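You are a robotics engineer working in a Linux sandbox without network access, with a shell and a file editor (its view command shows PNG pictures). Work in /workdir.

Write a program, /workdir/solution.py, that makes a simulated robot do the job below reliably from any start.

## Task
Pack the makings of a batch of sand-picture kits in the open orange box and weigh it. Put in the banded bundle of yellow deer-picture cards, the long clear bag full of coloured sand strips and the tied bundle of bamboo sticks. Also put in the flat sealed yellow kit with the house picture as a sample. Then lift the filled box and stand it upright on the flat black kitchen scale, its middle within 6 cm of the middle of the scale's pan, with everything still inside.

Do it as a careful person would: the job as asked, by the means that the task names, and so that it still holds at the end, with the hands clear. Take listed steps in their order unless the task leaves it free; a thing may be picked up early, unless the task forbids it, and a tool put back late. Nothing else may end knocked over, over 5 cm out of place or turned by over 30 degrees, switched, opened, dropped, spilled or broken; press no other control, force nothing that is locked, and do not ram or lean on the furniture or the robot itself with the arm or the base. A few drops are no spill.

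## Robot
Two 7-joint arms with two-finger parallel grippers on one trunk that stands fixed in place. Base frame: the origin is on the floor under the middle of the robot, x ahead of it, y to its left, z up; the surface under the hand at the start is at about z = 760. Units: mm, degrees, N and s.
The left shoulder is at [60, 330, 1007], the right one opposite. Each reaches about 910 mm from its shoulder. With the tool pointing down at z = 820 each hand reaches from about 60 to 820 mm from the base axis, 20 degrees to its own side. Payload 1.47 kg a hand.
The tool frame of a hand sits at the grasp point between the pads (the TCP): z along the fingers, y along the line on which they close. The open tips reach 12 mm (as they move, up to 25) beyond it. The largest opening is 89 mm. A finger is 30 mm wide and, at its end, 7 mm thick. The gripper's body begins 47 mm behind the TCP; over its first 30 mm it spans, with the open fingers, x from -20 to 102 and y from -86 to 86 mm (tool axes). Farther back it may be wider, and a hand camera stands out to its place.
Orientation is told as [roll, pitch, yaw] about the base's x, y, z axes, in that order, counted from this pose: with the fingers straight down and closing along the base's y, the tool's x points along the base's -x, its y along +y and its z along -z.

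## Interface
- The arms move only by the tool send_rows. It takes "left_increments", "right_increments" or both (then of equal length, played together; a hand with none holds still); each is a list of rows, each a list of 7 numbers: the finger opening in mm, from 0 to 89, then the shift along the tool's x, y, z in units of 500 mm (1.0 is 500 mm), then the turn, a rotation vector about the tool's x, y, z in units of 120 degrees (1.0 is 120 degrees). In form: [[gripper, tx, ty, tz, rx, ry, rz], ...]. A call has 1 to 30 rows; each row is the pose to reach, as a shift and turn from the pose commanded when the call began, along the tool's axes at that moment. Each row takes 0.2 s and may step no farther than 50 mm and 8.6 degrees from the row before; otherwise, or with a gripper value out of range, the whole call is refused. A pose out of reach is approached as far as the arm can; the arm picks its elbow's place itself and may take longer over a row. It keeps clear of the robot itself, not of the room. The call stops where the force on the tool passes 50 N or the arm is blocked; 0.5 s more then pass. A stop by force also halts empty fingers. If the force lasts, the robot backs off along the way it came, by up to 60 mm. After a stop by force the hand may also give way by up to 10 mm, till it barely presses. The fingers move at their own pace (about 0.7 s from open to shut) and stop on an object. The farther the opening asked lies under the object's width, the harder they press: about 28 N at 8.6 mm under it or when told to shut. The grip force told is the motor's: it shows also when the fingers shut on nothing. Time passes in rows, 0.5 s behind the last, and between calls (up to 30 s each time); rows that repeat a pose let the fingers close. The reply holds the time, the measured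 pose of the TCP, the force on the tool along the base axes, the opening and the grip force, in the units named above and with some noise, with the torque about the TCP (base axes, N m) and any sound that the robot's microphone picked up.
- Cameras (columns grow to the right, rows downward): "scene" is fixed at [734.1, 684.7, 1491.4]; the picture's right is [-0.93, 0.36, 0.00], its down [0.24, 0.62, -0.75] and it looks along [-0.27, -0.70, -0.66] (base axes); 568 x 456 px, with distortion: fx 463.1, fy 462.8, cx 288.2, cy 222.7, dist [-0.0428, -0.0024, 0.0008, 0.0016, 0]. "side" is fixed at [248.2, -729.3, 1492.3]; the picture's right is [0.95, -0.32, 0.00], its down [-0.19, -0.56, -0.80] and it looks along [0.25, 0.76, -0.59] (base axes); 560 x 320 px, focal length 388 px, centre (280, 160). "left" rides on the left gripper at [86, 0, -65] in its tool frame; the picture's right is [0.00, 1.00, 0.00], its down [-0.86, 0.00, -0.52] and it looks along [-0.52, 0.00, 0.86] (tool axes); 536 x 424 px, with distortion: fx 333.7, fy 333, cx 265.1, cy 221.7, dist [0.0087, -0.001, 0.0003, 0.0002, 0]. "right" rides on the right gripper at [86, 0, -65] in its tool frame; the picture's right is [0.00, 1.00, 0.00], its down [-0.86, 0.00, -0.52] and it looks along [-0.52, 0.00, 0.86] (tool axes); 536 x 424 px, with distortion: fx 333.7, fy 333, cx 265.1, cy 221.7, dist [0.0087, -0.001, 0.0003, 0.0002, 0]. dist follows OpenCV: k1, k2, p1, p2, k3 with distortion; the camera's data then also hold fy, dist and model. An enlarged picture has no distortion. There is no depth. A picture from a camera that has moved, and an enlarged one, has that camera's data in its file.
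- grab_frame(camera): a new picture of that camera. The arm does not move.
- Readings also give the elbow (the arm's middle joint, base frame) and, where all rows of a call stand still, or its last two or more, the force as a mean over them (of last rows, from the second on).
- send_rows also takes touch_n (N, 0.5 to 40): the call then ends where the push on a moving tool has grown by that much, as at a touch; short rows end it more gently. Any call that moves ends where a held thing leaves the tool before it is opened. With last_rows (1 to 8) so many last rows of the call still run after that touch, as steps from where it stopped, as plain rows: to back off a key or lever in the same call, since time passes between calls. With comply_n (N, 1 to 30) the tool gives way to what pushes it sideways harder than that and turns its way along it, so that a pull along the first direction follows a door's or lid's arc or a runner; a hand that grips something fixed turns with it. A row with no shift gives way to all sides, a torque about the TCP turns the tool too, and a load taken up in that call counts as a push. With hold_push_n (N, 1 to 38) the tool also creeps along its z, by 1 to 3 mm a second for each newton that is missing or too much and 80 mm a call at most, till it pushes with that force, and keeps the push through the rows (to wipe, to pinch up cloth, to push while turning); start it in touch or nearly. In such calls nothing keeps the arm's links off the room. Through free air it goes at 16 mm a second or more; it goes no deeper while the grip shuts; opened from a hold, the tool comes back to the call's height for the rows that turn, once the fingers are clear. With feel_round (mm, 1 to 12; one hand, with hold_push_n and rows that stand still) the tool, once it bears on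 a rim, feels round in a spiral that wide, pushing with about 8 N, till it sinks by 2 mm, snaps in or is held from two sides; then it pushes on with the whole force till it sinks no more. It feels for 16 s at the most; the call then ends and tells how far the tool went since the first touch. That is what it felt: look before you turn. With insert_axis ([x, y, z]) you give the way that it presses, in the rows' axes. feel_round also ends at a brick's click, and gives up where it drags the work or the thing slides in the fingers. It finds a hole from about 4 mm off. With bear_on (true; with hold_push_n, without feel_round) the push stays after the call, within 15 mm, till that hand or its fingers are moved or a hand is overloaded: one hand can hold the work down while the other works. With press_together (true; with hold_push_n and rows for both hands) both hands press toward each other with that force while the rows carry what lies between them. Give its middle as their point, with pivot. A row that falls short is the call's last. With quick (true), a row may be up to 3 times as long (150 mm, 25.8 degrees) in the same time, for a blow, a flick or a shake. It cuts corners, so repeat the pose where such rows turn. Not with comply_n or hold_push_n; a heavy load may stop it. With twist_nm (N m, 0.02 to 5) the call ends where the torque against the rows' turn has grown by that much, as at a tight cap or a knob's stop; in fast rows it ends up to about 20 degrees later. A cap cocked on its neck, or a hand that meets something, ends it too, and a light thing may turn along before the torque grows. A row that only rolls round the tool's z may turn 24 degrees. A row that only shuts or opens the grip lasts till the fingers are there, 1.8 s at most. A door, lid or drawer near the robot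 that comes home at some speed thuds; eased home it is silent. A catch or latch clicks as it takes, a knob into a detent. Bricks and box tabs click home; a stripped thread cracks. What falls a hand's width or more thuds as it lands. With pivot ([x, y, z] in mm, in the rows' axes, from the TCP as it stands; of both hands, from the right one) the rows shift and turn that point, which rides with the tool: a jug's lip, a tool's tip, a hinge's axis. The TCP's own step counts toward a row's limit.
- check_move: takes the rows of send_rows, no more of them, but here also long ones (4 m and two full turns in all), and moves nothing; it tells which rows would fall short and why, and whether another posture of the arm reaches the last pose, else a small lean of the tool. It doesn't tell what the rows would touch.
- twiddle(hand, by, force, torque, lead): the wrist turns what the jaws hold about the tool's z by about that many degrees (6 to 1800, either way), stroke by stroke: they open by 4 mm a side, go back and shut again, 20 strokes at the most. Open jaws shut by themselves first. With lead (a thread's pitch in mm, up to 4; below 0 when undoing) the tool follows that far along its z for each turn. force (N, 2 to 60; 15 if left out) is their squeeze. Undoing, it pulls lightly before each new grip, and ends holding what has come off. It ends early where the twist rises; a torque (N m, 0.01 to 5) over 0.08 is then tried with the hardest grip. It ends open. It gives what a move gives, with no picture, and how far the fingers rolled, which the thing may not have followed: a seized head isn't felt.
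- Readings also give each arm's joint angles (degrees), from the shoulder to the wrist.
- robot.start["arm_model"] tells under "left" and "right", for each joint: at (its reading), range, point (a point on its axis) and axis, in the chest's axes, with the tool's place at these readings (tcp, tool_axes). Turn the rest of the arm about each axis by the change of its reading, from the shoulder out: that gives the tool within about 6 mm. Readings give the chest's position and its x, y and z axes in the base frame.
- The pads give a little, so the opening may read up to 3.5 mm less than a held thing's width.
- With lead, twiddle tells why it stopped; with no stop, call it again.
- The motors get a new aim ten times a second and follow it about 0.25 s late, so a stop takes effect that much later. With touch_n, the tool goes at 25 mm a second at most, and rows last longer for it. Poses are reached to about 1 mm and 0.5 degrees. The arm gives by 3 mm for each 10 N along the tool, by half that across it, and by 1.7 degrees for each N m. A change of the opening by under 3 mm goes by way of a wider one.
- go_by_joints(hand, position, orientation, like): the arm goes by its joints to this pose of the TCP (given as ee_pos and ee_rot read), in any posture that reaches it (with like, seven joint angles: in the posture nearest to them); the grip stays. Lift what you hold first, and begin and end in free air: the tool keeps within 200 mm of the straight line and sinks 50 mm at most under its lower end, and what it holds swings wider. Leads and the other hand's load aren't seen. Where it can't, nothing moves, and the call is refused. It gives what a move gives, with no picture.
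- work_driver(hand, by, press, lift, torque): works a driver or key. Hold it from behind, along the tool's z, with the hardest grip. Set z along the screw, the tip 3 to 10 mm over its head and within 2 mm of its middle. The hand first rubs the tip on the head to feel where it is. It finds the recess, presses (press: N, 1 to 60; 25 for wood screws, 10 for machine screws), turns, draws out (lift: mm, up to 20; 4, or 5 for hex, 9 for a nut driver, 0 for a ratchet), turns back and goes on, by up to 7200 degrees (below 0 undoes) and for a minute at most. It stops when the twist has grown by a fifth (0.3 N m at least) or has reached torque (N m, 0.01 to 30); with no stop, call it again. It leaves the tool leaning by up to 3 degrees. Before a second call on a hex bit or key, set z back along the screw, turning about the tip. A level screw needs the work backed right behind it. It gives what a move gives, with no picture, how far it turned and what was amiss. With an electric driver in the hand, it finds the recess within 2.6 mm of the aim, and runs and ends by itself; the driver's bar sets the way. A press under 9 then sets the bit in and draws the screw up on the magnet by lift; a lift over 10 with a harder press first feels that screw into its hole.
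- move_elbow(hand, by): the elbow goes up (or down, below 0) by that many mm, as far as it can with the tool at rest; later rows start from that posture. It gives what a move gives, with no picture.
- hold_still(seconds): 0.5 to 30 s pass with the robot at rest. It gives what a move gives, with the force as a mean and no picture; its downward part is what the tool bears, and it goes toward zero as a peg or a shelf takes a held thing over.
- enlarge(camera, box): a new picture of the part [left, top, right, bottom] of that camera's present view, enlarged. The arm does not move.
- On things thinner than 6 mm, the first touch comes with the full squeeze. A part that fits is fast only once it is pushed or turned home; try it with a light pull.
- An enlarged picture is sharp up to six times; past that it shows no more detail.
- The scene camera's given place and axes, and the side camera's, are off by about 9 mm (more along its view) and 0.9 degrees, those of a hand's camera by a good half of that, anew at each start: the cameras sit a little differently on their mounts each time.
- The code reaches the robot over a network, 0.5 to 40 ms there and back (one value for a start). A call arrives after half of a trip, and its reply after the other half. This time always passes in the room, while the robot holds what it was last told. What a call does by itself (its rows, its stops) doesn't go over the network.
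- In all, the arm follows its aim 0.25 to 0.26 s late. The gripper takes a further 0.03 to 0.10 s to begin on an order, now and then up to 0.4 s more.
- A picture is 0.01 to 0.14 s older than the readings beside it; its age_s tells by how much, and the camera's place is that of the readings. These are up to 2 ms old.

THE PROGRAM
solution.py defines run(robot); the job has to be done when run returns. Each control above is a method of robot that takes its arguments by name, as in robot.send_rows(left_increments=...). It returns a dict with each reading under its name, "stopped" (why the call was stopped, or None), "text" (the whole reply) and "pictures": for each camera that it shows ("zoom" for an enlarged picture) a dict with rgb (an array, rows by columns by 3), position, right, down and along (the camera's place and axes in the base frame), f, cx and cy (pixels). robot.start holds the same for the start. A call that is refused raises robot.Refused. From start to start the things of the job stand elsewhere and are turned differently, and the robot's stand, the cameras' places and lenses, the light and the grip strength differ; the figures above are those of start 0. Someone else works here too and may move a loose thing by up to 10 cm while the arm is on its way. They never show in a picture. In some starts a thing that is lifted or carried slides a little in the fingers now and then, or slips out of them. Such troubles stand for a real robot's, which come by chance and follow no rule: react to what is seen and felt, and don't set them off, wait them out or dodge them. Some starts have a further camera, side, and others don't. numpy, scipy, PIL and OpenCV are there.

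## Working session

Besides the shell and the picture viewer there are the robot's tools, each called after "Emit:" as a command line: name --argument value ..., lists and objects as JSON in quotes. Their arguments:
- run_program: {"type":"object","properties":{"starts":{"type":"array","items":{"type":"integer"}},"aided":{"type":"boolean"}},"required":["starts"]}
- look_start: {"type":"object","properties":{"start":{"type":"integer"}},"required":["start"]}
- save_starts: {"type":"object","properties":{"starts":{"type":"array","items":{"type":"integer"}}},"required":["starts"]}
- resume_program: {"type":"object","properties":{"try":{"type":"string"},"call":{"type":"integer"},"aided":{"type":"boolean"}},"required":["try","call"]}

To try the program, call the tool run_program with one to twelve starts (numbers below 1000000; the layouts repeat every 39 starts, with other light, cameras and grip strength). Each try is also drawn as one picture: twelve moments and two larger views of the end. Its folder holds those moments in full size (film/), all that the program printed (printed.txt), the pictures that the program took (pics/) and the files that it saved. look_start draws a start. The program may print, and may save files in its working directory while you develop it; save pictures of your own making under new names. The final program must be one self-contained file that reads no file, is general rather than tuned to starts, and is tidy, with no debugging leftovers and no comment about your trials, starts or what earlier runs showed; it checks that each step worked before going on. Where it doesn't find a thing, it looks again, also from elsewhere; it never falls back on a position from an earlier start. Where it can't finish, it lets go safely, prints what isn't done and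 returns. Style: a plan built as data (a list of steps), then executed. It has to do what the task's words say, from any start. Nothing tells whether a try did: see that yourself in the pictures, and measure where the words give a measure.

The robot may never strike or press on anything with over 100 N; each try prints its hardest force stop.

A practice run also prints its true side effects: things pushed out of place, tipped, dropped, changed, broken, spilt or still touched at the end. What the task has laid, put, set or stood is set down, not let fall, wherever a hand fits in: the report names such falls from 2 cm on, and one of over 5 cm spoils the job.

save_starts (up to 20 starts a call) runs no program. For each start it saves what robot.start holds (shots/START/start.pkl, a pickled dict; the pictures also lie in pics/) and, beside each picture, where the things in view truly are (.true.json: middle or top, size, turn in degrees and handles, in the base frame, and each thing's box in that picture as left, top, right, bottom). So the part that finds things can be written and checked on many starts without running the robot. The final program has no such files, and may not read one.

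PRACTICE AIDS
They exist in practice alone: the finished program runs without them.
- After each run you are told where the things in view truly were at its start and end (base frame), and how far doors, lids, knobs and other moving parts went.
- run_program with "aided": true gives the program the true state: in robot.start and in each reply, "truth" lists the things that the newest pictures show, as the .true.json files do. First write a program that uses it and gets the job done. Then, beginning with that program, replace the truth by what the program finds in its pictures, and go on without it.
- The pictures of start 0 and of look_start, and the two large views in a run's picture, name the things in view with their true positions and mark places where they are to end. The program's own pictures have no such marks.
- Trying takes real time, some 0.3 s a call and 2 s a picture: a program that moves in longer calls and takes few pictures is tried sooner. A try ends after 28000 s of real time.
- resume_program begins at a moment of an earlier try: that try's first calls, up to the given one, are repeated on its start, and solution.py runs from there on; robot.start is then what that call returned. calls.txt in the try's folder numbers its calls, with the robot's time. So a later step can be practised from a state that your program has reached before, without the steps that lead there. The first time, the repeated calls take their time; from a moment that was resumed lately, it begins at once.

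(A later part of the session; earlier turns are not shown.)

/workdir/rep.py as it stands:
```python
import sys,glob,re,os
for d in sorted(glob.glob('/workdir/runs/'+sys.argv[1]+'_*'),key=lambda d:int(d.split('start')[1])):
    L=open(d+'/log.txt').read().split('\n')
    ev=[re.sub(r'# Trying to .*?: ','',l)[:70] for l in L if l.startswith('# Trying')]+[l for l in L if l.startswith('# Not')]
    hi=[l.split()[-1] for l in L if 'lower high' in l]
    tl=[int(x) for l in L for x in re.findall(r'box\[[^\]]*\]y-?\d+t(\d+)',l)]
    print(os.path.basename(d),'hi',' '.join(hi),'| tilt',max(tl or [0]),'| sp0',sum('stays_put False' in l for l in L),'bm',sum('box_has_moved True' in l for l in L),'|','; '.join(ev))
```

Emit:
run_program --starts '[40,41,42,43,44,45,46,47,48,49,50,51]' --aided true

```text
start 40: the program ran to its end; ended at 320 s after 156 calls; force stops 0; side effects: none; picture: runs/017_start40/film.png
truly, at the start (base frame, mm): card bundle middle [478.0, -407.0, 770.0], turned 1.0 degrees; orange delivery box middle [790.0, 40.0, 815.0], turned -90.0 degrees; bag of sand strips middle [508.0, 52.0, 772.0], turned 17.0 degrees; stick bundle middle [746.0, 227.0, 792.0], turned 9.0 degrees; stiff sealed kit middle [505.0, 421.0, 764.0], turned -84.0 degrees; kitchen scale pan top [768.0, -240.0, 778.0], turned -90.0 degrees
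truly, at the end (base frame, mm): card bundle middle [793.0, -235.0, 792.0], turned -127.0 degrees; orange delivery box middle [778.0, -239.0, 833.0], turned -90.0 degrees; bag of sand strips middle [790.0, -229.0, 814.0], turned 26.0 degrees; stick bundle middle [846.0, -167.0, 814.0], turned 141.0 degrees; stiff sealed kit middle [790.0, -243.0, 830.0], turned -3.0 degrees; kitchen scale pan top [768.0, -240.0, 778.0], turned -90.0 degrees
truly, parts that move: kitchen scale tare button slides from 0 (shut) to 2 (open) mm: -0 at the start, -0 to -0 on the way, -0 at the end; top stock drawer slides from 0 (shut) to 475 (open) mm: 0 at the start, 0 to 0 on the way, 0 at the end; second stock drawer slides from 0 (shut) to 475 (open) mm: 0 at the start, 0 to 0 on the way, 0 at the end

start 41: the program ran to its end; ended at 324 s after 141 calls; force stops 0; side effects: none; picture: runs/017_start41/film.png
truly, at the start (base frame, mm): card bundle middle [388.0, -361.0, 770.0], turned 161.0 degrees; orange delivery box middle [739.0, -39.0, 815.0], turned -74.0 degrees; bag of sand strips middle [452.0, 8.0, 772.0], turned -165.0 degrees; stick bundle middle [650.0, 153.0, 792.0], turned 106.0 degrees; stiff sealed kit middle [425.0, 180.0, 764.0], turned 165.0 degrees; kitchen scale pan top [718.0, -290.0, 778.0], turned -90.0 degrees
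truly, at the end (base frame, mm): card bundle middle [725.0, -289.0, 792.0], turned -139.0 degrees; orange delivery box middle [727.0, -287.0, 833.0], turned -90.0 degrees; bag of sand strips middle [732.0, -294.0, 814.0], turned -150.0 degrees; stick bundle middle [768.0, -213.0, 814.0], turned 149.0 degrees; stiff sealed kit middle [728.0, -307.0, 830.0], turned -1.0 degrees; kitchen scale pan top [718.0, -290.0, 778.0], turned -90.0 degrees; kitchen scale tare button middle [614.0, -345.0, 779.0], slid to -0.0 (shut 0.0, open 2.0)
truly, parts that move: kitchen scale tare button slides from 0 (shut) to 2 (open) mm: -0 at the start, -0 to -0 on the way, -0 at the end

start 42: the program ran to its end; ended at 352 s after 146 calls; force stops 0; side effects: none; picture: runs/017_start42/film.png
truly, at the start (base frame, mm): card bundle middle [514.0, -389.0, 770.0], turned -111.0 degrees; orange delivery box middle [740.0, 40.0, 815.0], turned -90.0 degrees; bag of sand strips middle [473.0, -38.0, 772.0], turned -58.0 degrees; stick bundle middle [793.0, 241.0, 792.0], turned 6.0 degrees; stiff sealed kit middle [455.0, 159.0, 764.0], turned 7.0 degrees; kitchen scale pan top [718.0, -240.0, 778.0], turned -90.0 degrees; kitchen scale tare button middle [614.0, -295.0, 779.0], slid to -0.0 (shut 0.0, open 2.0)
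truly, at the end (base frame, mm): card bundle middle [727.0, -234.0, 792.0], turned 46.0 degrees; orange delivery box middle [725.0, -237.0, 833.0], turned -90.0 degrees; bag of sand strips middle [733.0, -233.0, 814.0], turned -156.0 degrees; stick bundle middle [773.0, -166.0, 814.0], turned 89.0 degrees; stiff sealed kit middle [723.0, -243.0, 830.0], turned -4.0 degrees; kitchen scale pan top [718.0, -240.0, 778.0], turned -90.0 degrees
truly, parts that move: kitchen scale tare button slides from 0 (shut) to 2 (open) mm: -0 at the start, -0 to -0 on the way, -0 at the end

start 43: the program ran to its end; ended at 363 s after 160 calls; force stops 0; side effects: none; picture: runs/017_start43/film.png
truly, at the start (base frame, mm): card bundle middle [365.0, -378.0, 770.0], turned -163.0 degrees; orange delivery box middle [690.0, -10.0, 815.0], turned -90.0 degrees; bag of sand strips middle [484.0, -50.0, 772.0], turned -42.0 degrees; stick bundle middle [743.0, 278.0, 792.0], turned 170.0 degrees; stiff sealed kit middle [361.0, 135.0, 764.0], turned -35.0 degrees; kitchen scale pan top [668.0, -290.0, 778.0], turned -90.0 degrees
truly, at the end (base frame, mm): card bundle middle [677.0, -294.0, 792.0], turned 55.0 degrees; orange delivery box middle [674.0, -288.0, 833.0], turned -90.0 degrees; bag of sand strips middle [674.0, -291.0, 814.0], turned 31.0 degrees; stick bundle middle [716.0, -221.0, 814.0], turned -50.0 degrees; stiff sealed kit middle [674.0, -312.0, 830.0], turned -1.0 degrees; kitchen scale pan top [668.0, -290.0, 778.0], turned -90.0 degrees; kitchen scale tare button middle [564.0, -345.0, 779.0], slid to -0.0 (shut 0.0, open 2.0)
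truly, parts that move: kitchen scale tare button slides from 0 (shut) to 2 (open) mm: -0 at the start, -0 to -0 on the way, -0 at the end

start 44: the program ran to its end; ended at 557 s after 258 calls; force stops 0; side effects: none; picture: runs/017_start44/film.png
truly, at the start (base frame, mm): card bundle middle [446.0, -387.0, 770.0], turned 114.0 degrees; orange delivery box middle [755.0, -5.0, 815.0], turned -89.0 degrees; bag of sand strips middle [599.0, -34.0, 772.0], turned -4.0 degrees; stick bundle middle [616.0, 177.0, 792.0], turned 143.0 degrees; stiff sealed kit middle [444.0, 144.0, 764.0], turned -92.0 degrees; kitchen scale pan top [718.0, -290.0, 778.0], turned -90.0 degrees
truly, at the end (base frame, mm): card bundle middle [721.0, -295.0, 792.0], turned -141.0 degrees; orange delivery box middle [726.0, -290.0, 833.0], turned -90.0 degrees; bag of sand strips middle [731.0, -282.0, 814.0], turned 153.0 degrees; stick bundle middle [769.0, -346.0, 814.0], turned -164.0 degrees; stiff sealed kit middle [724.0, -244.0, 830.0], turned -3.0 degrees; kitchen scale pan top [718.0, -290.0, 778.0], turned -90.0 degrees; kitchen scale tare button middle [614.0, -345.0, 779.0], slid to -0.0 (shut 0.0, open 2.0)
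truly, parts that move: kitchen scale tare button slides from 0 (shut) to 2 (open) mm: -0 at the start, -0 to -0 on the way, -0 at the end

start 45: the program ran to its end; ended at 299 s after 136 calls; force stops 0; side effects: none; picture: runs/017_start45/film.png
truly, at the start (base frame, mm): card bundle middle [487.0, -140.0, 770.0], turned 12.0 degrees; orange delivery box middle [740.0, 40.0, 815.0], turned -90.0 degrees; bag of sand strips middle [486.0, 55.0, 772.0], turned 104.0 degrees; stick bundle middle [841.0, 229.0, 792.0], turned -31.0 degrees; stiff sealed kit middle [440.0, 264.0, 764.0], turned 111.0 degrees; kitchen scale pan top [718.0, -240.0, 778.0], turned -90.0 degrees
truly, at the end (base frame, mm): card bundle middle [726.0, -243.0, 792.0], turned 139.0 degrees; orange delivery box middle [724.0, -241.0, 833.0], turned -90.0 degrees; bag of sand strips middle [731.0, -242.0, 814.0], turned 24.0 degrees; stick bundle middle [767.0, -181.0, 814.0], turned 55.0 degrees; stiff sealed kit middle [721.0, -249.0, 830.0], turned -1.0 degrees; kitchen scale pan top [718.0, -240.0, 778.0], turned -90.0 degrees
truly, parts that move: kitchen scale tare button slides from 0 (shut) to 2 (open) mm: -0 at the start, -0 to -0 on the way, -0 at the end

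start 46: the program ran to its end; ended at 329 s after 143 calls; force stops 0; side effects: kit was dropped, not set down; stiff sealed kit was let fall 7 cm into its place; picture: runs/017_start46/film.png
truly, at the start (base frame, mm): card bundle middle [448.0, -270.0, 770.0], turned -140.0 degrees; orange delivery box middle [695.0, 14.0, 815.0], turned -75.0 degrees; bag of sand strips middle [419.0, 114.0, 772.0], turned 78.0 degrees; stick bundle middle [625.0, 194.0, 792.0], turned -43.0 degrees; stiff sealed kit middle [459.0, 317.0, 764.0], turned 85.0 degrees; kitchen scale pan top [718.0, -290.0, 778.0], turned -90.0 degrees
truly, at the end (base frame, mm): card bundle middle [725.0, -290.0, 792.0], turned -138.0 degrees; orange delivery box middle [727.0, -290.0, 833.0], turned -90.0 degrees; bag of sand strips middle [723.0, -290.0, 814.0], turned -28.0 degrees; stick bundle middle [773.0, -339.0, 814.0], turned 44.0 degrees; stiff sealed kit middle [740.0, -227.0, 830.0], turned 0.0 degrees; kitchen scale pan top [718.0, -290.0, 778.0], turned -90.0 degrees; kitchen scale tare button middle [614.0, -345.0, 779.0], slid to -0.0 (shut 0.0, open 2.0)
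truly, parts that move: kitchen scale tare button slides from 0 (shut) to 2 (open) mm: -0 at the start, -0 to -0 on the way, -0 at the end

start 47: the program ran to its end; ended at 323 s after 141 calls; force stops 0; side effects: none; picture: runs/017_start47/film.png
truly, at the start (base frame, mm): card bundle middle [384.0, -242.0, 770.0], turned -111.0 degrees; orange delivery box middle [741.0, -36.0, 815.0], turned 77.0 degrees; bag of sand strips middle [518.0, -52.0, 772.0], turned 60.0 degrees; stick bundle middle [696.0, 240.0, 792.0], turned 141.0 degrees; stiff sealed kit middle [436.0, 119.0, 764.0], turned 118.0 degrees; kitchen scale pan top [718.0, -290.0, 778.0], turned -90.0 degrees
truly, at the end (base frame, mm): card bundle middle [728.0, -297.0, 792.0], turned -130.0 degrees; orange delivery box middle [725.0, -288.0, 833.0], turned 90.0 degrees; bag of sand strips middle [724.0, -287.0, 814.0], turned -31.0 degrees; stick bundle middle [763.0, -355.0, 814.0], turned -162.0 degrees; stiff sealed kit middle [724.0, -287.0, 830.0], turned 6.0 degrees; kitchen scale pan top [718.0, -290.0, 778.0], turned -90.0 degrees; kitchen scale tare button middle [614.0, -345.0, 779.0], slid to -0.0 (shut 0.0, open 2.0)
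truly, parts that move: kitchen scale tare button slides from 0 (shut) to 2 (open) mm: -0 at the start, -0 to -0 on the way, -0 at the end

start 48: the program ran to its end; ended at 337 s after 154 calls; force stops 0; side effects: none; picture: runs/017_start48/film.png
truly, at the start (base frame, mm): card bundle middle [384.0, -275.0, 770.0], turned -174.0 degrees; orange delivery box middle [690.0, -10.0, 815.0], turned -90.0 degrees; bag of sand strips middle [525.0, 77.0, 772.0], turned -3.0 degrees; stick bundle middle [635.0, 258.0, 792.0], turned 63.0 degrees; stiff sealed kit middle [344.0, 141.0, 764.0], turned 108.0 degrees; kitchen scale pan top [668.0, -290.0, 778.0], turned -90.0 degrees
truly, at the end (base frame, mm): card bundle middle [673.0, -296.0, 792.0], turned -143.0 degrees; orange delivery box middle [675.0, -289.0, 833.0], turned -90.0 degrees; bag of sand strips middle [688.0, -301.0, 814.0], turned 18.0 degrees; stick bundle middle [719.0, -219.0, 814.0], turned -122.0 degrees; stiff sealed kit middle [674.0, -309.0, 830.0], turned 77.0 degrees; kitchen scale pan top [668.0, -290.0, 778.0], turned -90.0 degrees; kitchen scale tare button middle [564.0, -345.0, 779.0], slid to -0.0 (shut 0.0, open 2.0); marker pen middle [605.0, -650.0, 769.0], turned -78.0 degrees
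truly, parts that move: kitchen scale tare button slides from 0 (shut) to 2 (open) mm: -0 at the start, -0 to -0 on the way, -0 at the end

start 49: the program ran to its end; ended at 372 s after 164 calls; force stops 0; side effects: none; picture: runs/017_start49/film.png
truly, at the start (base frame, mm): card bundle middle [416.0, -286.0, 770.0], turned -138.0 degrees; orange delivery box middle [693.0, 103.0, 815.0], turned -91.0 degrees; bag of sand strips middle [451.0, -4.0, 772.0], turned -140.0 degrees; stick bundle middle [651.0, 308.0, 792.0], turned 93.0 degrees; stiff sealed kit middle [481.0, 257.0, 764.0], turned -78.0 degrees; kitchen scale pan top [668.0, -240.0, 778.0], turned -90.0 degrees; kitchen scale tare button middle [564.0, -295.0, 779.0], slid to -0.0 (shut 0.0, open 2.0)
truly, at the end (base frame, mm): card bundle middle [678.0, -263.0, 792.0], turned -141.0 degrees; orange delivery box middle [676.0, -239.0, 833.0], turned -90.0 degrees; bag of sand strips middle [677.0, -248.0, 814.0], turned -149.0 degrees; stick bundle middle [716.0, -174.0, 814.0], turned -136.0 degrees; stiff sealed kit middle [681.0, -273.0, 830.0], turned -90.0 degrees; kitchen scale pan top [668.0, -240.0, 778.0], turned -90.0 degrees; kitchen scale tare button middle [564.0, -295.0, 779.0], slid to -0.0 (shut 0.0, open 2.0); marker pen middle [605.0, -600.0, 769.0], turned -78.0 degrees
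truly, parts that move: kitchen scale tare button slides from 0 (shut) to 2 (open) mm: -0 at the start, -0 to -0 on the way, -0 at the end

start 50: the program ran to its end; ended at 328 s after 142 calls; force stops 0; side effects: none; picture: runs/017_start50/film.png
truly, at the start (base frame, mm): card bundle middle [472.0, -373.0, 770.0], turned -105.0 degrees; orange delivery box middle [690.0, -10.0, 815.0], turned -90.0 degrees; bag of sand strips middle [349.0, -8.0, 772.0], turned 12.0 degrees; stick bundle middle [647.0, 154.0, 792.0], turned -14.0 degrees; stiff sealed kit middle [425.0, 288.0, 764.0], turned 142.0 degrees; kitchen scale pan top [668.0, -290.0, 778.0], turned -90.0 degrees
truly, at the end (base frame, mm): card bundle middle [674.0, -288.0, 792.0], turned 137.0 degrees; orange delivery box middle [675.0, -290.0, 833.0], turned -90.0 degrees; bag of sand strips middle [678.0, -288.0, 814.0], turned -28.0 degrees; stick bundle middle [715.0, -361.0, 814.0], turned 39.0 degrees; stiff sealed kit middle [670.0, -268.0, 830.0], turned -107.0 degrees; kitchen scale pan top [668.0, -290.0, 778.0], turned -90.0 degrees; kitchen scale tare button middle [564.0, -345.0, 779.0], slid to -0.0 (shut 0.0, open 2.0)
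truly, parts that move: kitchen scale tare button slides from 0 (shut) to 2 (open) mm: -0 at the start, -0 to -0 on the way, -0 at the end

start 51: the program ran to its end; ended at 351 s after 160 calls; force stops 0; side effects: none; picture: runs/017_start51/film.png
truly, at the start (base frame, mm): card bundle middle [464.0, -201.0, 770.0], turned -11.0 degrees; orange delivery box middle [653.0, 119.0, 815.0], turned 2.0 degrees; bag of sand strips middle [376.0, 65.0, 772.0], turned 175.0 degrees; stick bundle middle [815.0, 249.0, 792.0], turned -70.0 degrees; stiff sealed kit middle [451.0, 238.0, 764.0], turned -88.0 degrees; kitchen scale pan top [718.0, -290.0, 778.0], turned -90.0 degrees
truly, at the end (base frame, mm): card bundle middle [725.0, -283.0, 792.0], turned -42.0 degrees; orange delivery box middle [726.0, -287.0, 833.0], turned -90.0 degrees; bag of sand strips middle [728.0, -293.0, 814.0], turned -149.0 degrees; stick bundle middle [686.0, -339.0, 814.0], turned 124.0 degrees; stiff sealed kit middle [726.0, -261.0, 830.0], turned 180.0 degrees; kitchen scale pan top [718.0, -290.0, 778.0], turned -90.0 degrees; kitchen scale tare button middle [614.0, -345.0, 779.0], slid to -0.0 (shut 0.0, open 2.0)
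truly, parts that move: kitchen scale tare button slides from 0 (shut) to 2 (open) mm: -0 at the start, -0 to -0 on the way, -0 at the end
```

```bash
cd /workdir; python3 rep.py 017
```

```text
017_start40 hi 0.1 -4.1 0.2 -19.5 3.0 | tilt 6 | sp0 0 bm 0 | the box slipped out of the fingers
017_start41 hi 1.1 3.1 -2.1 -8.0 6.4 | tilt 7 | sp0 0 bm 0 | 
017_start42 hi 1.6 -2.6 2.2 0.0 0.6 | tilt 6 | sp0 0 bm 0 | 
017_start43 hi 0.8 0.3 1.1 -3.8 1.1 | tilt 6 | sp0 1 bm 0 | the cards has moved
017_start44 hi 8.9 0.9 -1.4 1.6 -11.6 5.2 | tilt 6 | sp0 0 bm 0 | the cards slipped out of the fingers; the cards slipped out of the fingers; the right hand had no way with the bag; the kit slipped out of the fingers; the kit slipped out of the fingers
017_start45 hi 6.1 -2.1 1.7 -1.1 1.5 | tilt 6 | sp0 0 bm 0 | 
017_start46 hi 0.7 10.5 -0.6 3.3 | tilt 6 | sp0 0 bm 0 | the kit slipped out of the fingers
017_start47 hi 1.5 -2.6 2.7 -1.5 1.3 | tilt 6 | sp0 0 bm 0 | 
017_start48 hi 2.5 -9.9 -0.1 -1.5 0.7 | tilt 6 | sp0 1 bm 0 | the cards has moved
017_start49 hi 1.1 -1.6 2.4 -1.5 0.9 | tilt 6 | sp0 0 bm 0 | the cards slipped out of the fingers
017_start50 hi 9.9 -9.6 0.3 7.6 5.9 | tilt 7 | sp0 0 bm 0 | 
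017_start51 hi 0.3 -0.5 2.2 -0.8 -0.4 | tilt 5 | sp0 1 bm 0 | the kit has moved
```

```bash
cd /workdir; f(){ sed -n '/Done: put the bundle of bamboo/,/Done: put the sealed/p' runs/$1/log.txt | grep -v "grab_ [a-z]*$\|spot\|record\|check\|go_by" | sed 's/ q\[[-0-9,]*\]//; s/stopped in row/r/; s/the force on the tool changed by as much as//' | cut -c1-250; }; f 017_start46 | sed -n '4,16p'; echo; f 017_start44 | grep -A5 "w5[0-9].[0-9] f[12]" | head -30; echo; f 017_start40 | sed -n '4,16p'; cat runs/017_start46/calls.txt | sed -n '105,125p' | cut -c1-200
```

```text
93 send_ t212.9 r n9 [556.0,-276.6,1180.1] [-14.7,-20.3,85.8] F[0.4,-0.5,0.0] w88.9 f0.1
95 send_ t218.8 l n27 [431.1,305.8,996.9] [-0.9,19.5,-134.2] F[0.9,0.5,0.0] w88.9 f0.0
96 send_ t220.7 l n7 [456.8,265.3,979.1] [-0.7,24.0,-95.4] F[0.4,0.3,-1.1] w88.9 f0.1
  ~ grasp left score 17.1 at [-40.  -5.  21.] pitch 0 place [684.  55. 827.] h15 lean 0
99 send_ t224.4 l n13 [460.5,277.3,812.0] [0.1,-0.2,-94.7] F[0.7,0.2,0.0] w76.7 f0.1
  ~ stays_put True
101 send_ t226.3 l n7 touch [460.7,277.5,788.8] [0.1,-0.1,-94.8] F[0.1,-0.2,0.1] w76.7 f0.1
102 send_ t229.6 l n20 touch [462.2,277.0,779.5] [0.1,-0.1,-94.7] F[-0.4,-0.5,1.7] w76.7 f0.3 STOP r 14 (left hand):  
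103 send_ t230.5 l n2 [460.4,276.8,784.1] [-0.3,0.2,-95.2] F[-0.5,-0.2,-0.3] w76.7 f0.1
104 send_ t232.2 l n4 [460.4,276.6,785.2] [0.0,0.2,-95.2] F[-1.5,-0.3,3.9] w56.1 f27.7
105 send_ t237.7 l n23 [646.3,40.1,917.6] [-0.1,0.1,-164.9] F[-0.3,-0.9,-0.6] w40.9 f0.2 STOP r 23 (left hand): the held thing left the tool; the commanded  >> kit[691,78,812]y15t0
# Trying to put the sealed house kit in the box: the kit slipped out of the fingers
107 send_ t248.9 l n27 [330.8,480.3,1082.0] [0.0,-0.1,60.1] F[0.4,-0.7,-0.2] w88.9 f0.1

169 send_ t360.7 l n4 [439.5,184.0,785.3] [0.1,0.3,88.2] F[-0.1,0.8,0.5] w56.2 f28.1
170 send_ t363.6 l n27 [451.2,177.7,919.3] [-0.3,0.0,92.4] F[0.5,0.2,0.1] w40.6 f0.0 STOP r 12 (left hand): the held thing left the tool; the commanded 
# Trying to put the sealed house kit in the box: the kit slipped out of the fingers
171 send_ t369.3 r n26 [713.8,-37.1,1112.1] [-0.1,24.1,-141.3] F[-0.8,-0.5,-0.8] w88.4 f0.0
  ~ find_in_box None shown {'cards': 2530, 'bag': 3603, 'sticks': 1221, 'kit': 2686}
173 send_ t372.5 l n11 [444.4,187.4,1115.4] [-0.2,24.3,105.4] F[0.1,0.7,-0.3] w88.4 f0.0
--
195 send_ t411.8 l n4 [437.5,182.8,785.1] [0.1,-0.1,88.0] F[-0.2,0.3,-1.0] w56.2 f27.7
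196 send_ t414.2 l n26 [436.7,183.2,913.0] [-0.2,-0.1,88.0] F[-0.7,0.4,-0.4] w41.7 f0.0 STOP r 10 (left hand): the held thing left the tool; the commanded 
# Trying to put the sealed house kit in the box: the kit slipped out of the fingers
197 send_ t419.9 r n26 [712.1,-35.6,1110.8] [-0.3,24.0,-144.3] F[-0.2,-0.6,0.9] w88.4 f0.1
  ~ find_in_box None shown {'cards': 2659, 'bag': 3602, 'sticks': 1195, 'kit': 2754}
199 send_ t425.5 l n25 [396.4,117.3,1115.4] [-0.2,24.2,-151.3] F[-0.3,-0.2,0.0] w88.9 f0.1
--
222 send_ t468.6 l n4 [435.3,182.3,785.3] [-0.2,-0.4,88.2] F[0.8,0.4,2.7] w55.9 f27.8
223 send_ t474.3 l n26 [709.4,37.6,921.5] [1.0,3.2,177.0] F[0.1,0.1,0.5] w55.9 f27.9 >> kit[751,41,899]y-3t1
  ~ box_has_moved False
225 send_ t478.1 l n16 touch [710.3,37.0,853.3] [0.5,3.2,177.4] F[1.0,0.9,-0.1] w55.9 f27.9 >> kit[752,41,831]y-3t1
226 send_ t481.4 l n30 touch [710.2,37.3,834.0] [0.4,3.3,177.3] F[0.5,-0.8,0.9] w55.9 f28.1 STOP r 14 (left hand):   >> kit[752,41,812]y-3t1
  ~ lower high -11.6
227 send_ t482.9 l n4 [710.1,37.5,833.7] [0.9,3.1,177.4] F[0.0,-0.1,0.5] w64.9 f0.0
228 send_ t485.1 l n8 [710.1,37.4,924.0] [0.9,3.1,177.4] F[0.7,0.4,1.0] w64.9 f0.1
230 send_ t492.0 l n7 [704.5,10.4,1110.2] [-0.4,24.0,161.4] F[-0.3,-0.9,-0.6] w88.6 f0.1
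# Done: put the sealed house kit in the box

91 send_ t189.4 l n15 [495.0,470.3,977.2] [-0.2,24.4,102.0] F[-0.1,0.7,0.3] w88.5 f0.1
  ~ grasp left score 9.9 at [-40.  -5.  21.] pitch 0 place [789.  32. 840.] h-6 lean 11
94 send_ t193.0 l n13 [496.2,459.9,813.0] [-0.1,0.2,95.8] F[-0.1,-0.7,0.4] w77.3 f0.0
  ~ stays_put True
96 send_ t195.0 l n7 touch [498.9,461.0,787.5] [0.2,-0.2,95.8] F[0.4,-0.5,0.3] w77.3 f0.0
97 send_ t198.2 l n19 touch [498.2,459.4,779.4] [0.2,-0.2,95.8] F[-0.1,0.7,1.0] w77.6 f0.1 STOP r 14 (left hand):  
98 send_ t199.2 l n2 [497.2,460.2,784.7] [-0.2,0.2,95.8] F[-1.3,0.6,0.3] w77.1 f0.1
99 send_ t200.7 l n4 [497.4,460.3,785.0] [-0.3,0.1,95.8] F[-0.7,-0.5,1.9] w56.0 f27.9 >> kit[507,420,764]y-85t0
100 send_ t206.8 l n28 [744.2,32.6,925.2] [2.1,10.7,173.8] F[0.1,0.5,0.3] w56.0 f28.0 >> kit[789,33,909]y-6t9
  ~ box_has_moved False
102 send_ t210.4 l n15 touch [746.7,31.8,860.5] [2.3,11.0,173.9] F[0.2,0.2,-0.2] w56.0 f27.9 >> kit[791,32,845]y-6t9
103 send_ t214.3 l n30 touch [745.7,31.7,833.9] [2.2,10.9,173.9] F[0.6,0.0,0.9] w56.0 f27.9 STOP r 17 (left hand):   >> bag[789,45,799]y30t7 kit[790,32,818]y-6t9
  ~ lower high -19.5
105 237.7 s send_rows
106 243.0 s go_by_joints
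107 248.9 s send_rows
108 252.8 s go_by_joints
109 257.3 s send_rows
110 257.3 s grab_frame
111 258.8 s send_rows
112 258.8 s grab_frame
113 260.4 s send_rows
114 260.4 s grab_frame
115 262.1 s send_rows
116 262.1 s grab_frame
117 267.2 s send_rows
118 271.9 s send_rows
119 272.0 s grab_frame
120 275.7 s send_rows
121 275.7 s grab_frame
122 282.0 s send_rows
123 285.1 s send_rows
124 285.1 s grab_frame
125 285.1 s check_move
```

```bash
cd /workdir && ls && cat build.sh && wc -l src/*.py && cat src/a_geometry.py
```

```text
__pycache__
build.sh
cam0.py
data.py
dev.py
devaid.py
devlog.py
devlog2.py
ed.py
find.pkl
lib0.py
mont.py
mounts.pkl
old_job.py
pics
rep.py
runs
sh.py
shots
solution.py
src
start0
t_cal.py
t_e.py
t_find.py
t_g.py
t_m.py
t_plan.py
t_r.py
t_s.py
t_shape.py
t_w.py
tools_list.py
tv.py
v
x_data.py
x_kit.py
#!/bin/bash
cd /workdir; python3 -c "import dev; print(dev.source(),end='')" > solution.py
for f in "$@"; do cat $f >> solution.py; done
python3 -m py_compile solution.py && wc -l solution.py
  235 src/a_geometry.py
  285 src/b_planning.py
  182 src/c_motion.py
  188 src/d_camera.py
  268 src/e_finding.py
  200 src/f_scout.py
  319 src/g_job.py
 1677 total
"""Pack the makings of a batch of sand-picture kits in the orange box and stand it on the scale.

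Lengths are in mm and angles in degrees, in the base frame. A pose is a 4 x 4 matrix. A thing's
frame sits at its middle, with x along its length and z up when it lies the usual way.
"""
from copy import copy
from dataclasses import dataclass
from functools import cached_property, lru_cache
from itertools import product

import cv2
import numpy as np
from scipy.optimize import least_squares
from scipy.spatial.transform import Rotation


@dataclass(frozen=True)
class Step:
    action: str
    thing: str
    words: str
    needs: tuple = ()


SURVEY = Step("survey", "", "find the things on the table")
PACKING = (
    Step("pack", "cards", "put the bundle of deer cards in the box", (SURVEY,)),
    Step("pack", "bag", "put the bag of sand strips in the box", (SURVEY,)),
    Step("pack", "sticks", "put the bundle of bamboo sticks in the box", (SURVEY,)),
    Step("pack", "kit", "put the sealed house kit in the box", (SURVEY,)),
)
PLAN = [SURVEY, *PACKING, Step("weigh", "box", "stand the filled box on the scale", PACKING)]
ROUNDS, ATTEMPTS = 2, 10

# ---------------------------------------------------------------- the robot and the things

TABLE = 760.0
HANDS = ("left", "right")
SIDE = {"left": 1.0, "right": -1.0}
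SHOULDER = {"left": np.array([60.0, 330.0, 1007.0]), "right": np.array([60.0, -330.0, 1007.0])}
UPPER_ARM, FOREARM, FOREARM_BEND = 297.7, 351.2, 12.75
WRIST_OFFSET, WRIST_TO_TCP = 76.0, 247.0
WIDEST = 89.0

SIZE = {
    "cards": np.array([118.0, 77.0, 20.0]),
    "bag": np.array([158.0, 77.0, 24.0]),
    "sticks": np.array([31.0, 31.0, 64.0]),
    "kit": np.array([136.0, 92.0, 7.0]),
    "box": np.array([250.0, 190.0, 110.0]),
    "scale": np.array([220.0, 170.0, 18.0]),
}
BOX_INSIDE = np.array([114.0, 84.0])     # half the clear length and width
BOX_FLOOR = 3.0
BOX_LIP = 10.0                           # thickness of the rim
KIT_SLAB = 3.0                           # the kit is a thin slab with a raised strip of sand pods,
KIT_STRIP = np.array([-40.0, -5.0])      # which is the only part of it that the jaws can span
KIT_STRIP_SIZE = np.array([28.0, 57.0])

PAN_OFFSET = 18.0                        # from the scale's middle to its pan's, away from the display


class Trouble(Exception):
    """An attempt did not work out; the step may look again and retry."""


class Impasse(Trouble):
    """Another attempt is of no use as things stand."""


# ---------------------------------------------------------------- geometry

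def shift(x=0.0, y=0.0, z=0.0):
    x, y, z = np.broadcast_arrays(x, y, z)
    out = np.tile(np.eye(4), x.shape + (1, 1))
    out[..., :3, 3] = np.stack([x, y, z], -1)
    return out


def turn(axis, degrees):
    angle = np.radians(degrees)
    i, j = {"x": (1, 2), "y": (2, 0), "z": (0, 1)}[axis]
    out = np.tile(np.eye(4), np.shape(angle) + (1, 1))
    out[..., i, i] = out[..., j, j] = np.cos(angle)
    out[..., j, i] = np.sin(angle)
    out[..., i, j] = -np.sin(angle)
    return out


def spin(rotvec):
    out = np.eye(4)
    out[:3, :3] = Rotation.from_rotvec(rotvec, degrees=True).as_matrix()
    return out


DOWN = turn("y", 180.0)
RANDOM = np.random.default_rng(0)


def inv(pose):
    return np.linalg.inv(pose)


def apply(pose, points):
    return points @ np.swapaxes(pose[..., :3, :3], -1, -2) + pose[..., None, :3, 3]


def unit(vector):
    return vector / (np.linalg.norm(vector, axis=-1, keepdims=True) + 1e-9)


def wrap(degrees, period=360.0):
    return (degrees + period / 2) % period - period / 2


def heading(pose):
    return np.degrees(np.arctan2(pose[..., 1, 0], pose[..., 0, 0]))


def angle_between(a, b):
    return np.degrees(Rotation.from_matrix(a[:3, :3].T @ b[:3, :3]).magnitude())


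def slant(pose):
    return np.degrees(np.arccos(np.clip(np.abs(pose[..., 2, 2]), 0, 1)))


def distance(a, b):
    return np.linalg.norm(a[:3, 3] - b[:3, 3])


def corners(size):
    return np.array([[x, y, z] for x in (-0.5, 0.5) for y in (-0.5, 0.5) for z in (-0.5, 0.5)]) * size


def polyline(points, spacing=14.0):
    points = np.array(points, float)
    parts = [np.linspace(a, b, int(np.ceil(np.linalg.norm(b - a) / spacing)), endpoint=False)
             for a, b in zip(points, points[1:])]
    return np.vstack(parts + [points[-1:]])


def outline(size):
    """Points round the bottom and the top of a block."""
    x, y, z = size / 2
    return np.vstack([polyline([(x, y, h), (-x, y, h), (-x, -y, h), (x, -y, h), (x, y, h)], 30)[:-1]
                      for h in (-z, z)])


def tip_reach(opening):
    """How far the fingertips stand beyond the TCP; they swing on a 55 mm link."""
    return np.sqrt(55.0 ** 2 - (opening / 2 - 9.0) ** 2) - 29.9


def hand_parts(opening):
    """The hand as convex parts in the tool frame, each given by lines of points on its edges."""
    y, tip = opening / 2, tip_reach(opening)
    link = (np.interp(opening, [0, 30, 77, 89], [56, 65, 82, 86]),
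            np.interp(opening, [0, 30, 77, 89], [-38, -46, -62, -68]))
    parts = []
    for s in (-1, 1):
        parts.append([[(16 * e, s * y, tip), (16 * e, s * (y + 7), tip), (12 * e, s * (y + 12), tip - 9),
                       (15 * e, s * (y + 12), tip - 38), (14 * e, s * (y + 17), tip - 46)] for e in (-1, 1)])
        parts.append([[(8 * e, s * (y + 17), tip - 46), (8 * e, s * link[0], link[1]), (8 * e, s * 52, -85)]
                      for e in (-1, 1)])
    parts.append([[(e * 21, s * 44, -47), (e * 33, s * 42, -115), (e * 37, s * 30, -150), (e * 30, s * 36, -200)]
                  for e in (-1, 1) for s in (-1, 1)]
                 + [[(e * 22, 0, -47), (e * 38, 0, -150), (e * 40, 0, -200)] for e in (-1, 1)]
                 + [[(0, s * 52, -47), (0, s * 52, -200)] for s in (-1, 1)])
    parts.append([[(74, s * 14, -77), (96, s * 14, -65), (109, s * 14, -86), (89, s * 14, -99)] for s in (-1, 1)]
                 + [[(74, 0, -82), (36, 0, -114)]])
    parts.append([[(-32, s * 17, -80), (-57, s * 17, -80), (-57, s * 17, -120)] for s in (-1, 1)])
    return [np.vstack([polyline(line) for line in part]) for part in parts]


@lru_cache(maxsize=None)
def hand_points(opening):
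    return np.vstack(hand_parts(opening))


def coordinates(poses, points, frame):
    """x, y and z in the given frame of points that ride on poses; each has a row for every pose."""
    relative = (inv(frame) @ poses).astype(np.float32)
    points = np.vstack([points.T, np.ones(len(points))]).astype(np.float32)
    return (relative[..., i, :] @ points for i in range(3))


def block_gap(poses, points, block, size):
    """Least distance from the points on each pose to a block; below 0 where they are in it."""
    x, y, z = (np.abs(c) - float(half) for c, half in zip(coordinates(poses, points, block), size / 2))
    outside = np.sqrt(np.maximum(x, 0) ** 2 + np.maximum(y, 0) ** 2 + np.maximum(z, 0) ** 2)
    return (outside + np.minimum(np.maximum(np.maximum(x, y), z), 0)).min(-1)


def wall_gap(poses, points, box):
    """Least distance from the points on each pose to the walls and rim, seen from inside the box."""
    x, y, z = coordinates(poses, points, box)
    inside = np.minimum(float(BOX_INSIDE[0]) - np.abs(x), float(BOX_INSIDE[1]) - np.abs(y))
    return np.maximum(inside, z - float(SIZE["box"][2] / 2)).min(-1)


def arm_margins(hand, tool):
    """For tool poses: spare reach, the wrist's bend, and the roll of the last joint (elbow up)."""
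    axis = tool[..., :3, 2]
    to_wrist = tool[..., :3, 3] - WRIST_TO_TCP * axis - SHOULDER[hand]
    across = unit(to_wrist - np.sum(to_wrist * axis, -1, keepdims=True) * axis)
    to_wrist = to_wrist - WRIST_OFFSET * across
    span = np.linalg.norm(to_wrist, axis=-1)
    dip = np.arccos(np.clip((FOREARM ** 2 + span ** 2 - UPPER_ARM ** 2) / (2 * FOREARM * span), -1, 1))
    slope = np.arcsin(to_wrist[..., 2] / span) - dip - np.radians(FOREARM_BEND)
    level = unit(to_wrist * [1, 1, 0])
    forearm = level * np.cos(slope)[..., None] + np.sin(slope)[..., None] * [0, 0, 1]
    bend = np.degrees(np.arctan2(np.sum(forearm * across, -1), np.sum(forearm * axis, -1)))
    roll = np.degrees(np.arctan2(np.sum(forearm * tool[..., :3, 1], -1), np.sum(forearm * tool[..., :3, 0], -1)))
    return UPPER_ARM + FOREARM - span, bend, roll


def comfort(hand, tool):
    """How far tool poses lie inside what the arm does well, on a scale like a clearance in mm."""
    spare, bend, roll = arm_margins(hand, tool)
    crossing = (SIDE[hand] * tool[..., 1, 3] + 230) / 3
    return np.min([spare - 3, bend - 4, (160 - np.abs(roll)) / 2, crossing], axis=0)


def search(score, ranges, count=3000, rounds=8):
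    """The parameters within ranges that score best: sample widely, then breed the best samples."""
    low, high = np.array(ranges, float).T
    samples = RANDOM.uniform(low, high, (count, len(low)))
    values = score(samples)
    for spread in np.geomspace(0.12, 0.01, rounds):
        best = np.argsort(-values)[:count // 50]
        young = np.repeat(samples[best], 12, 0)
        young = np.clip(young + RANDOM.normal(size=young.shape) * spread * (high - low), low, high)
        samples, values = np.vstack([samples[best], young]), np.concatenate([values[best], score(young)])
    return samples[np.argmax(values)], values.max()
```

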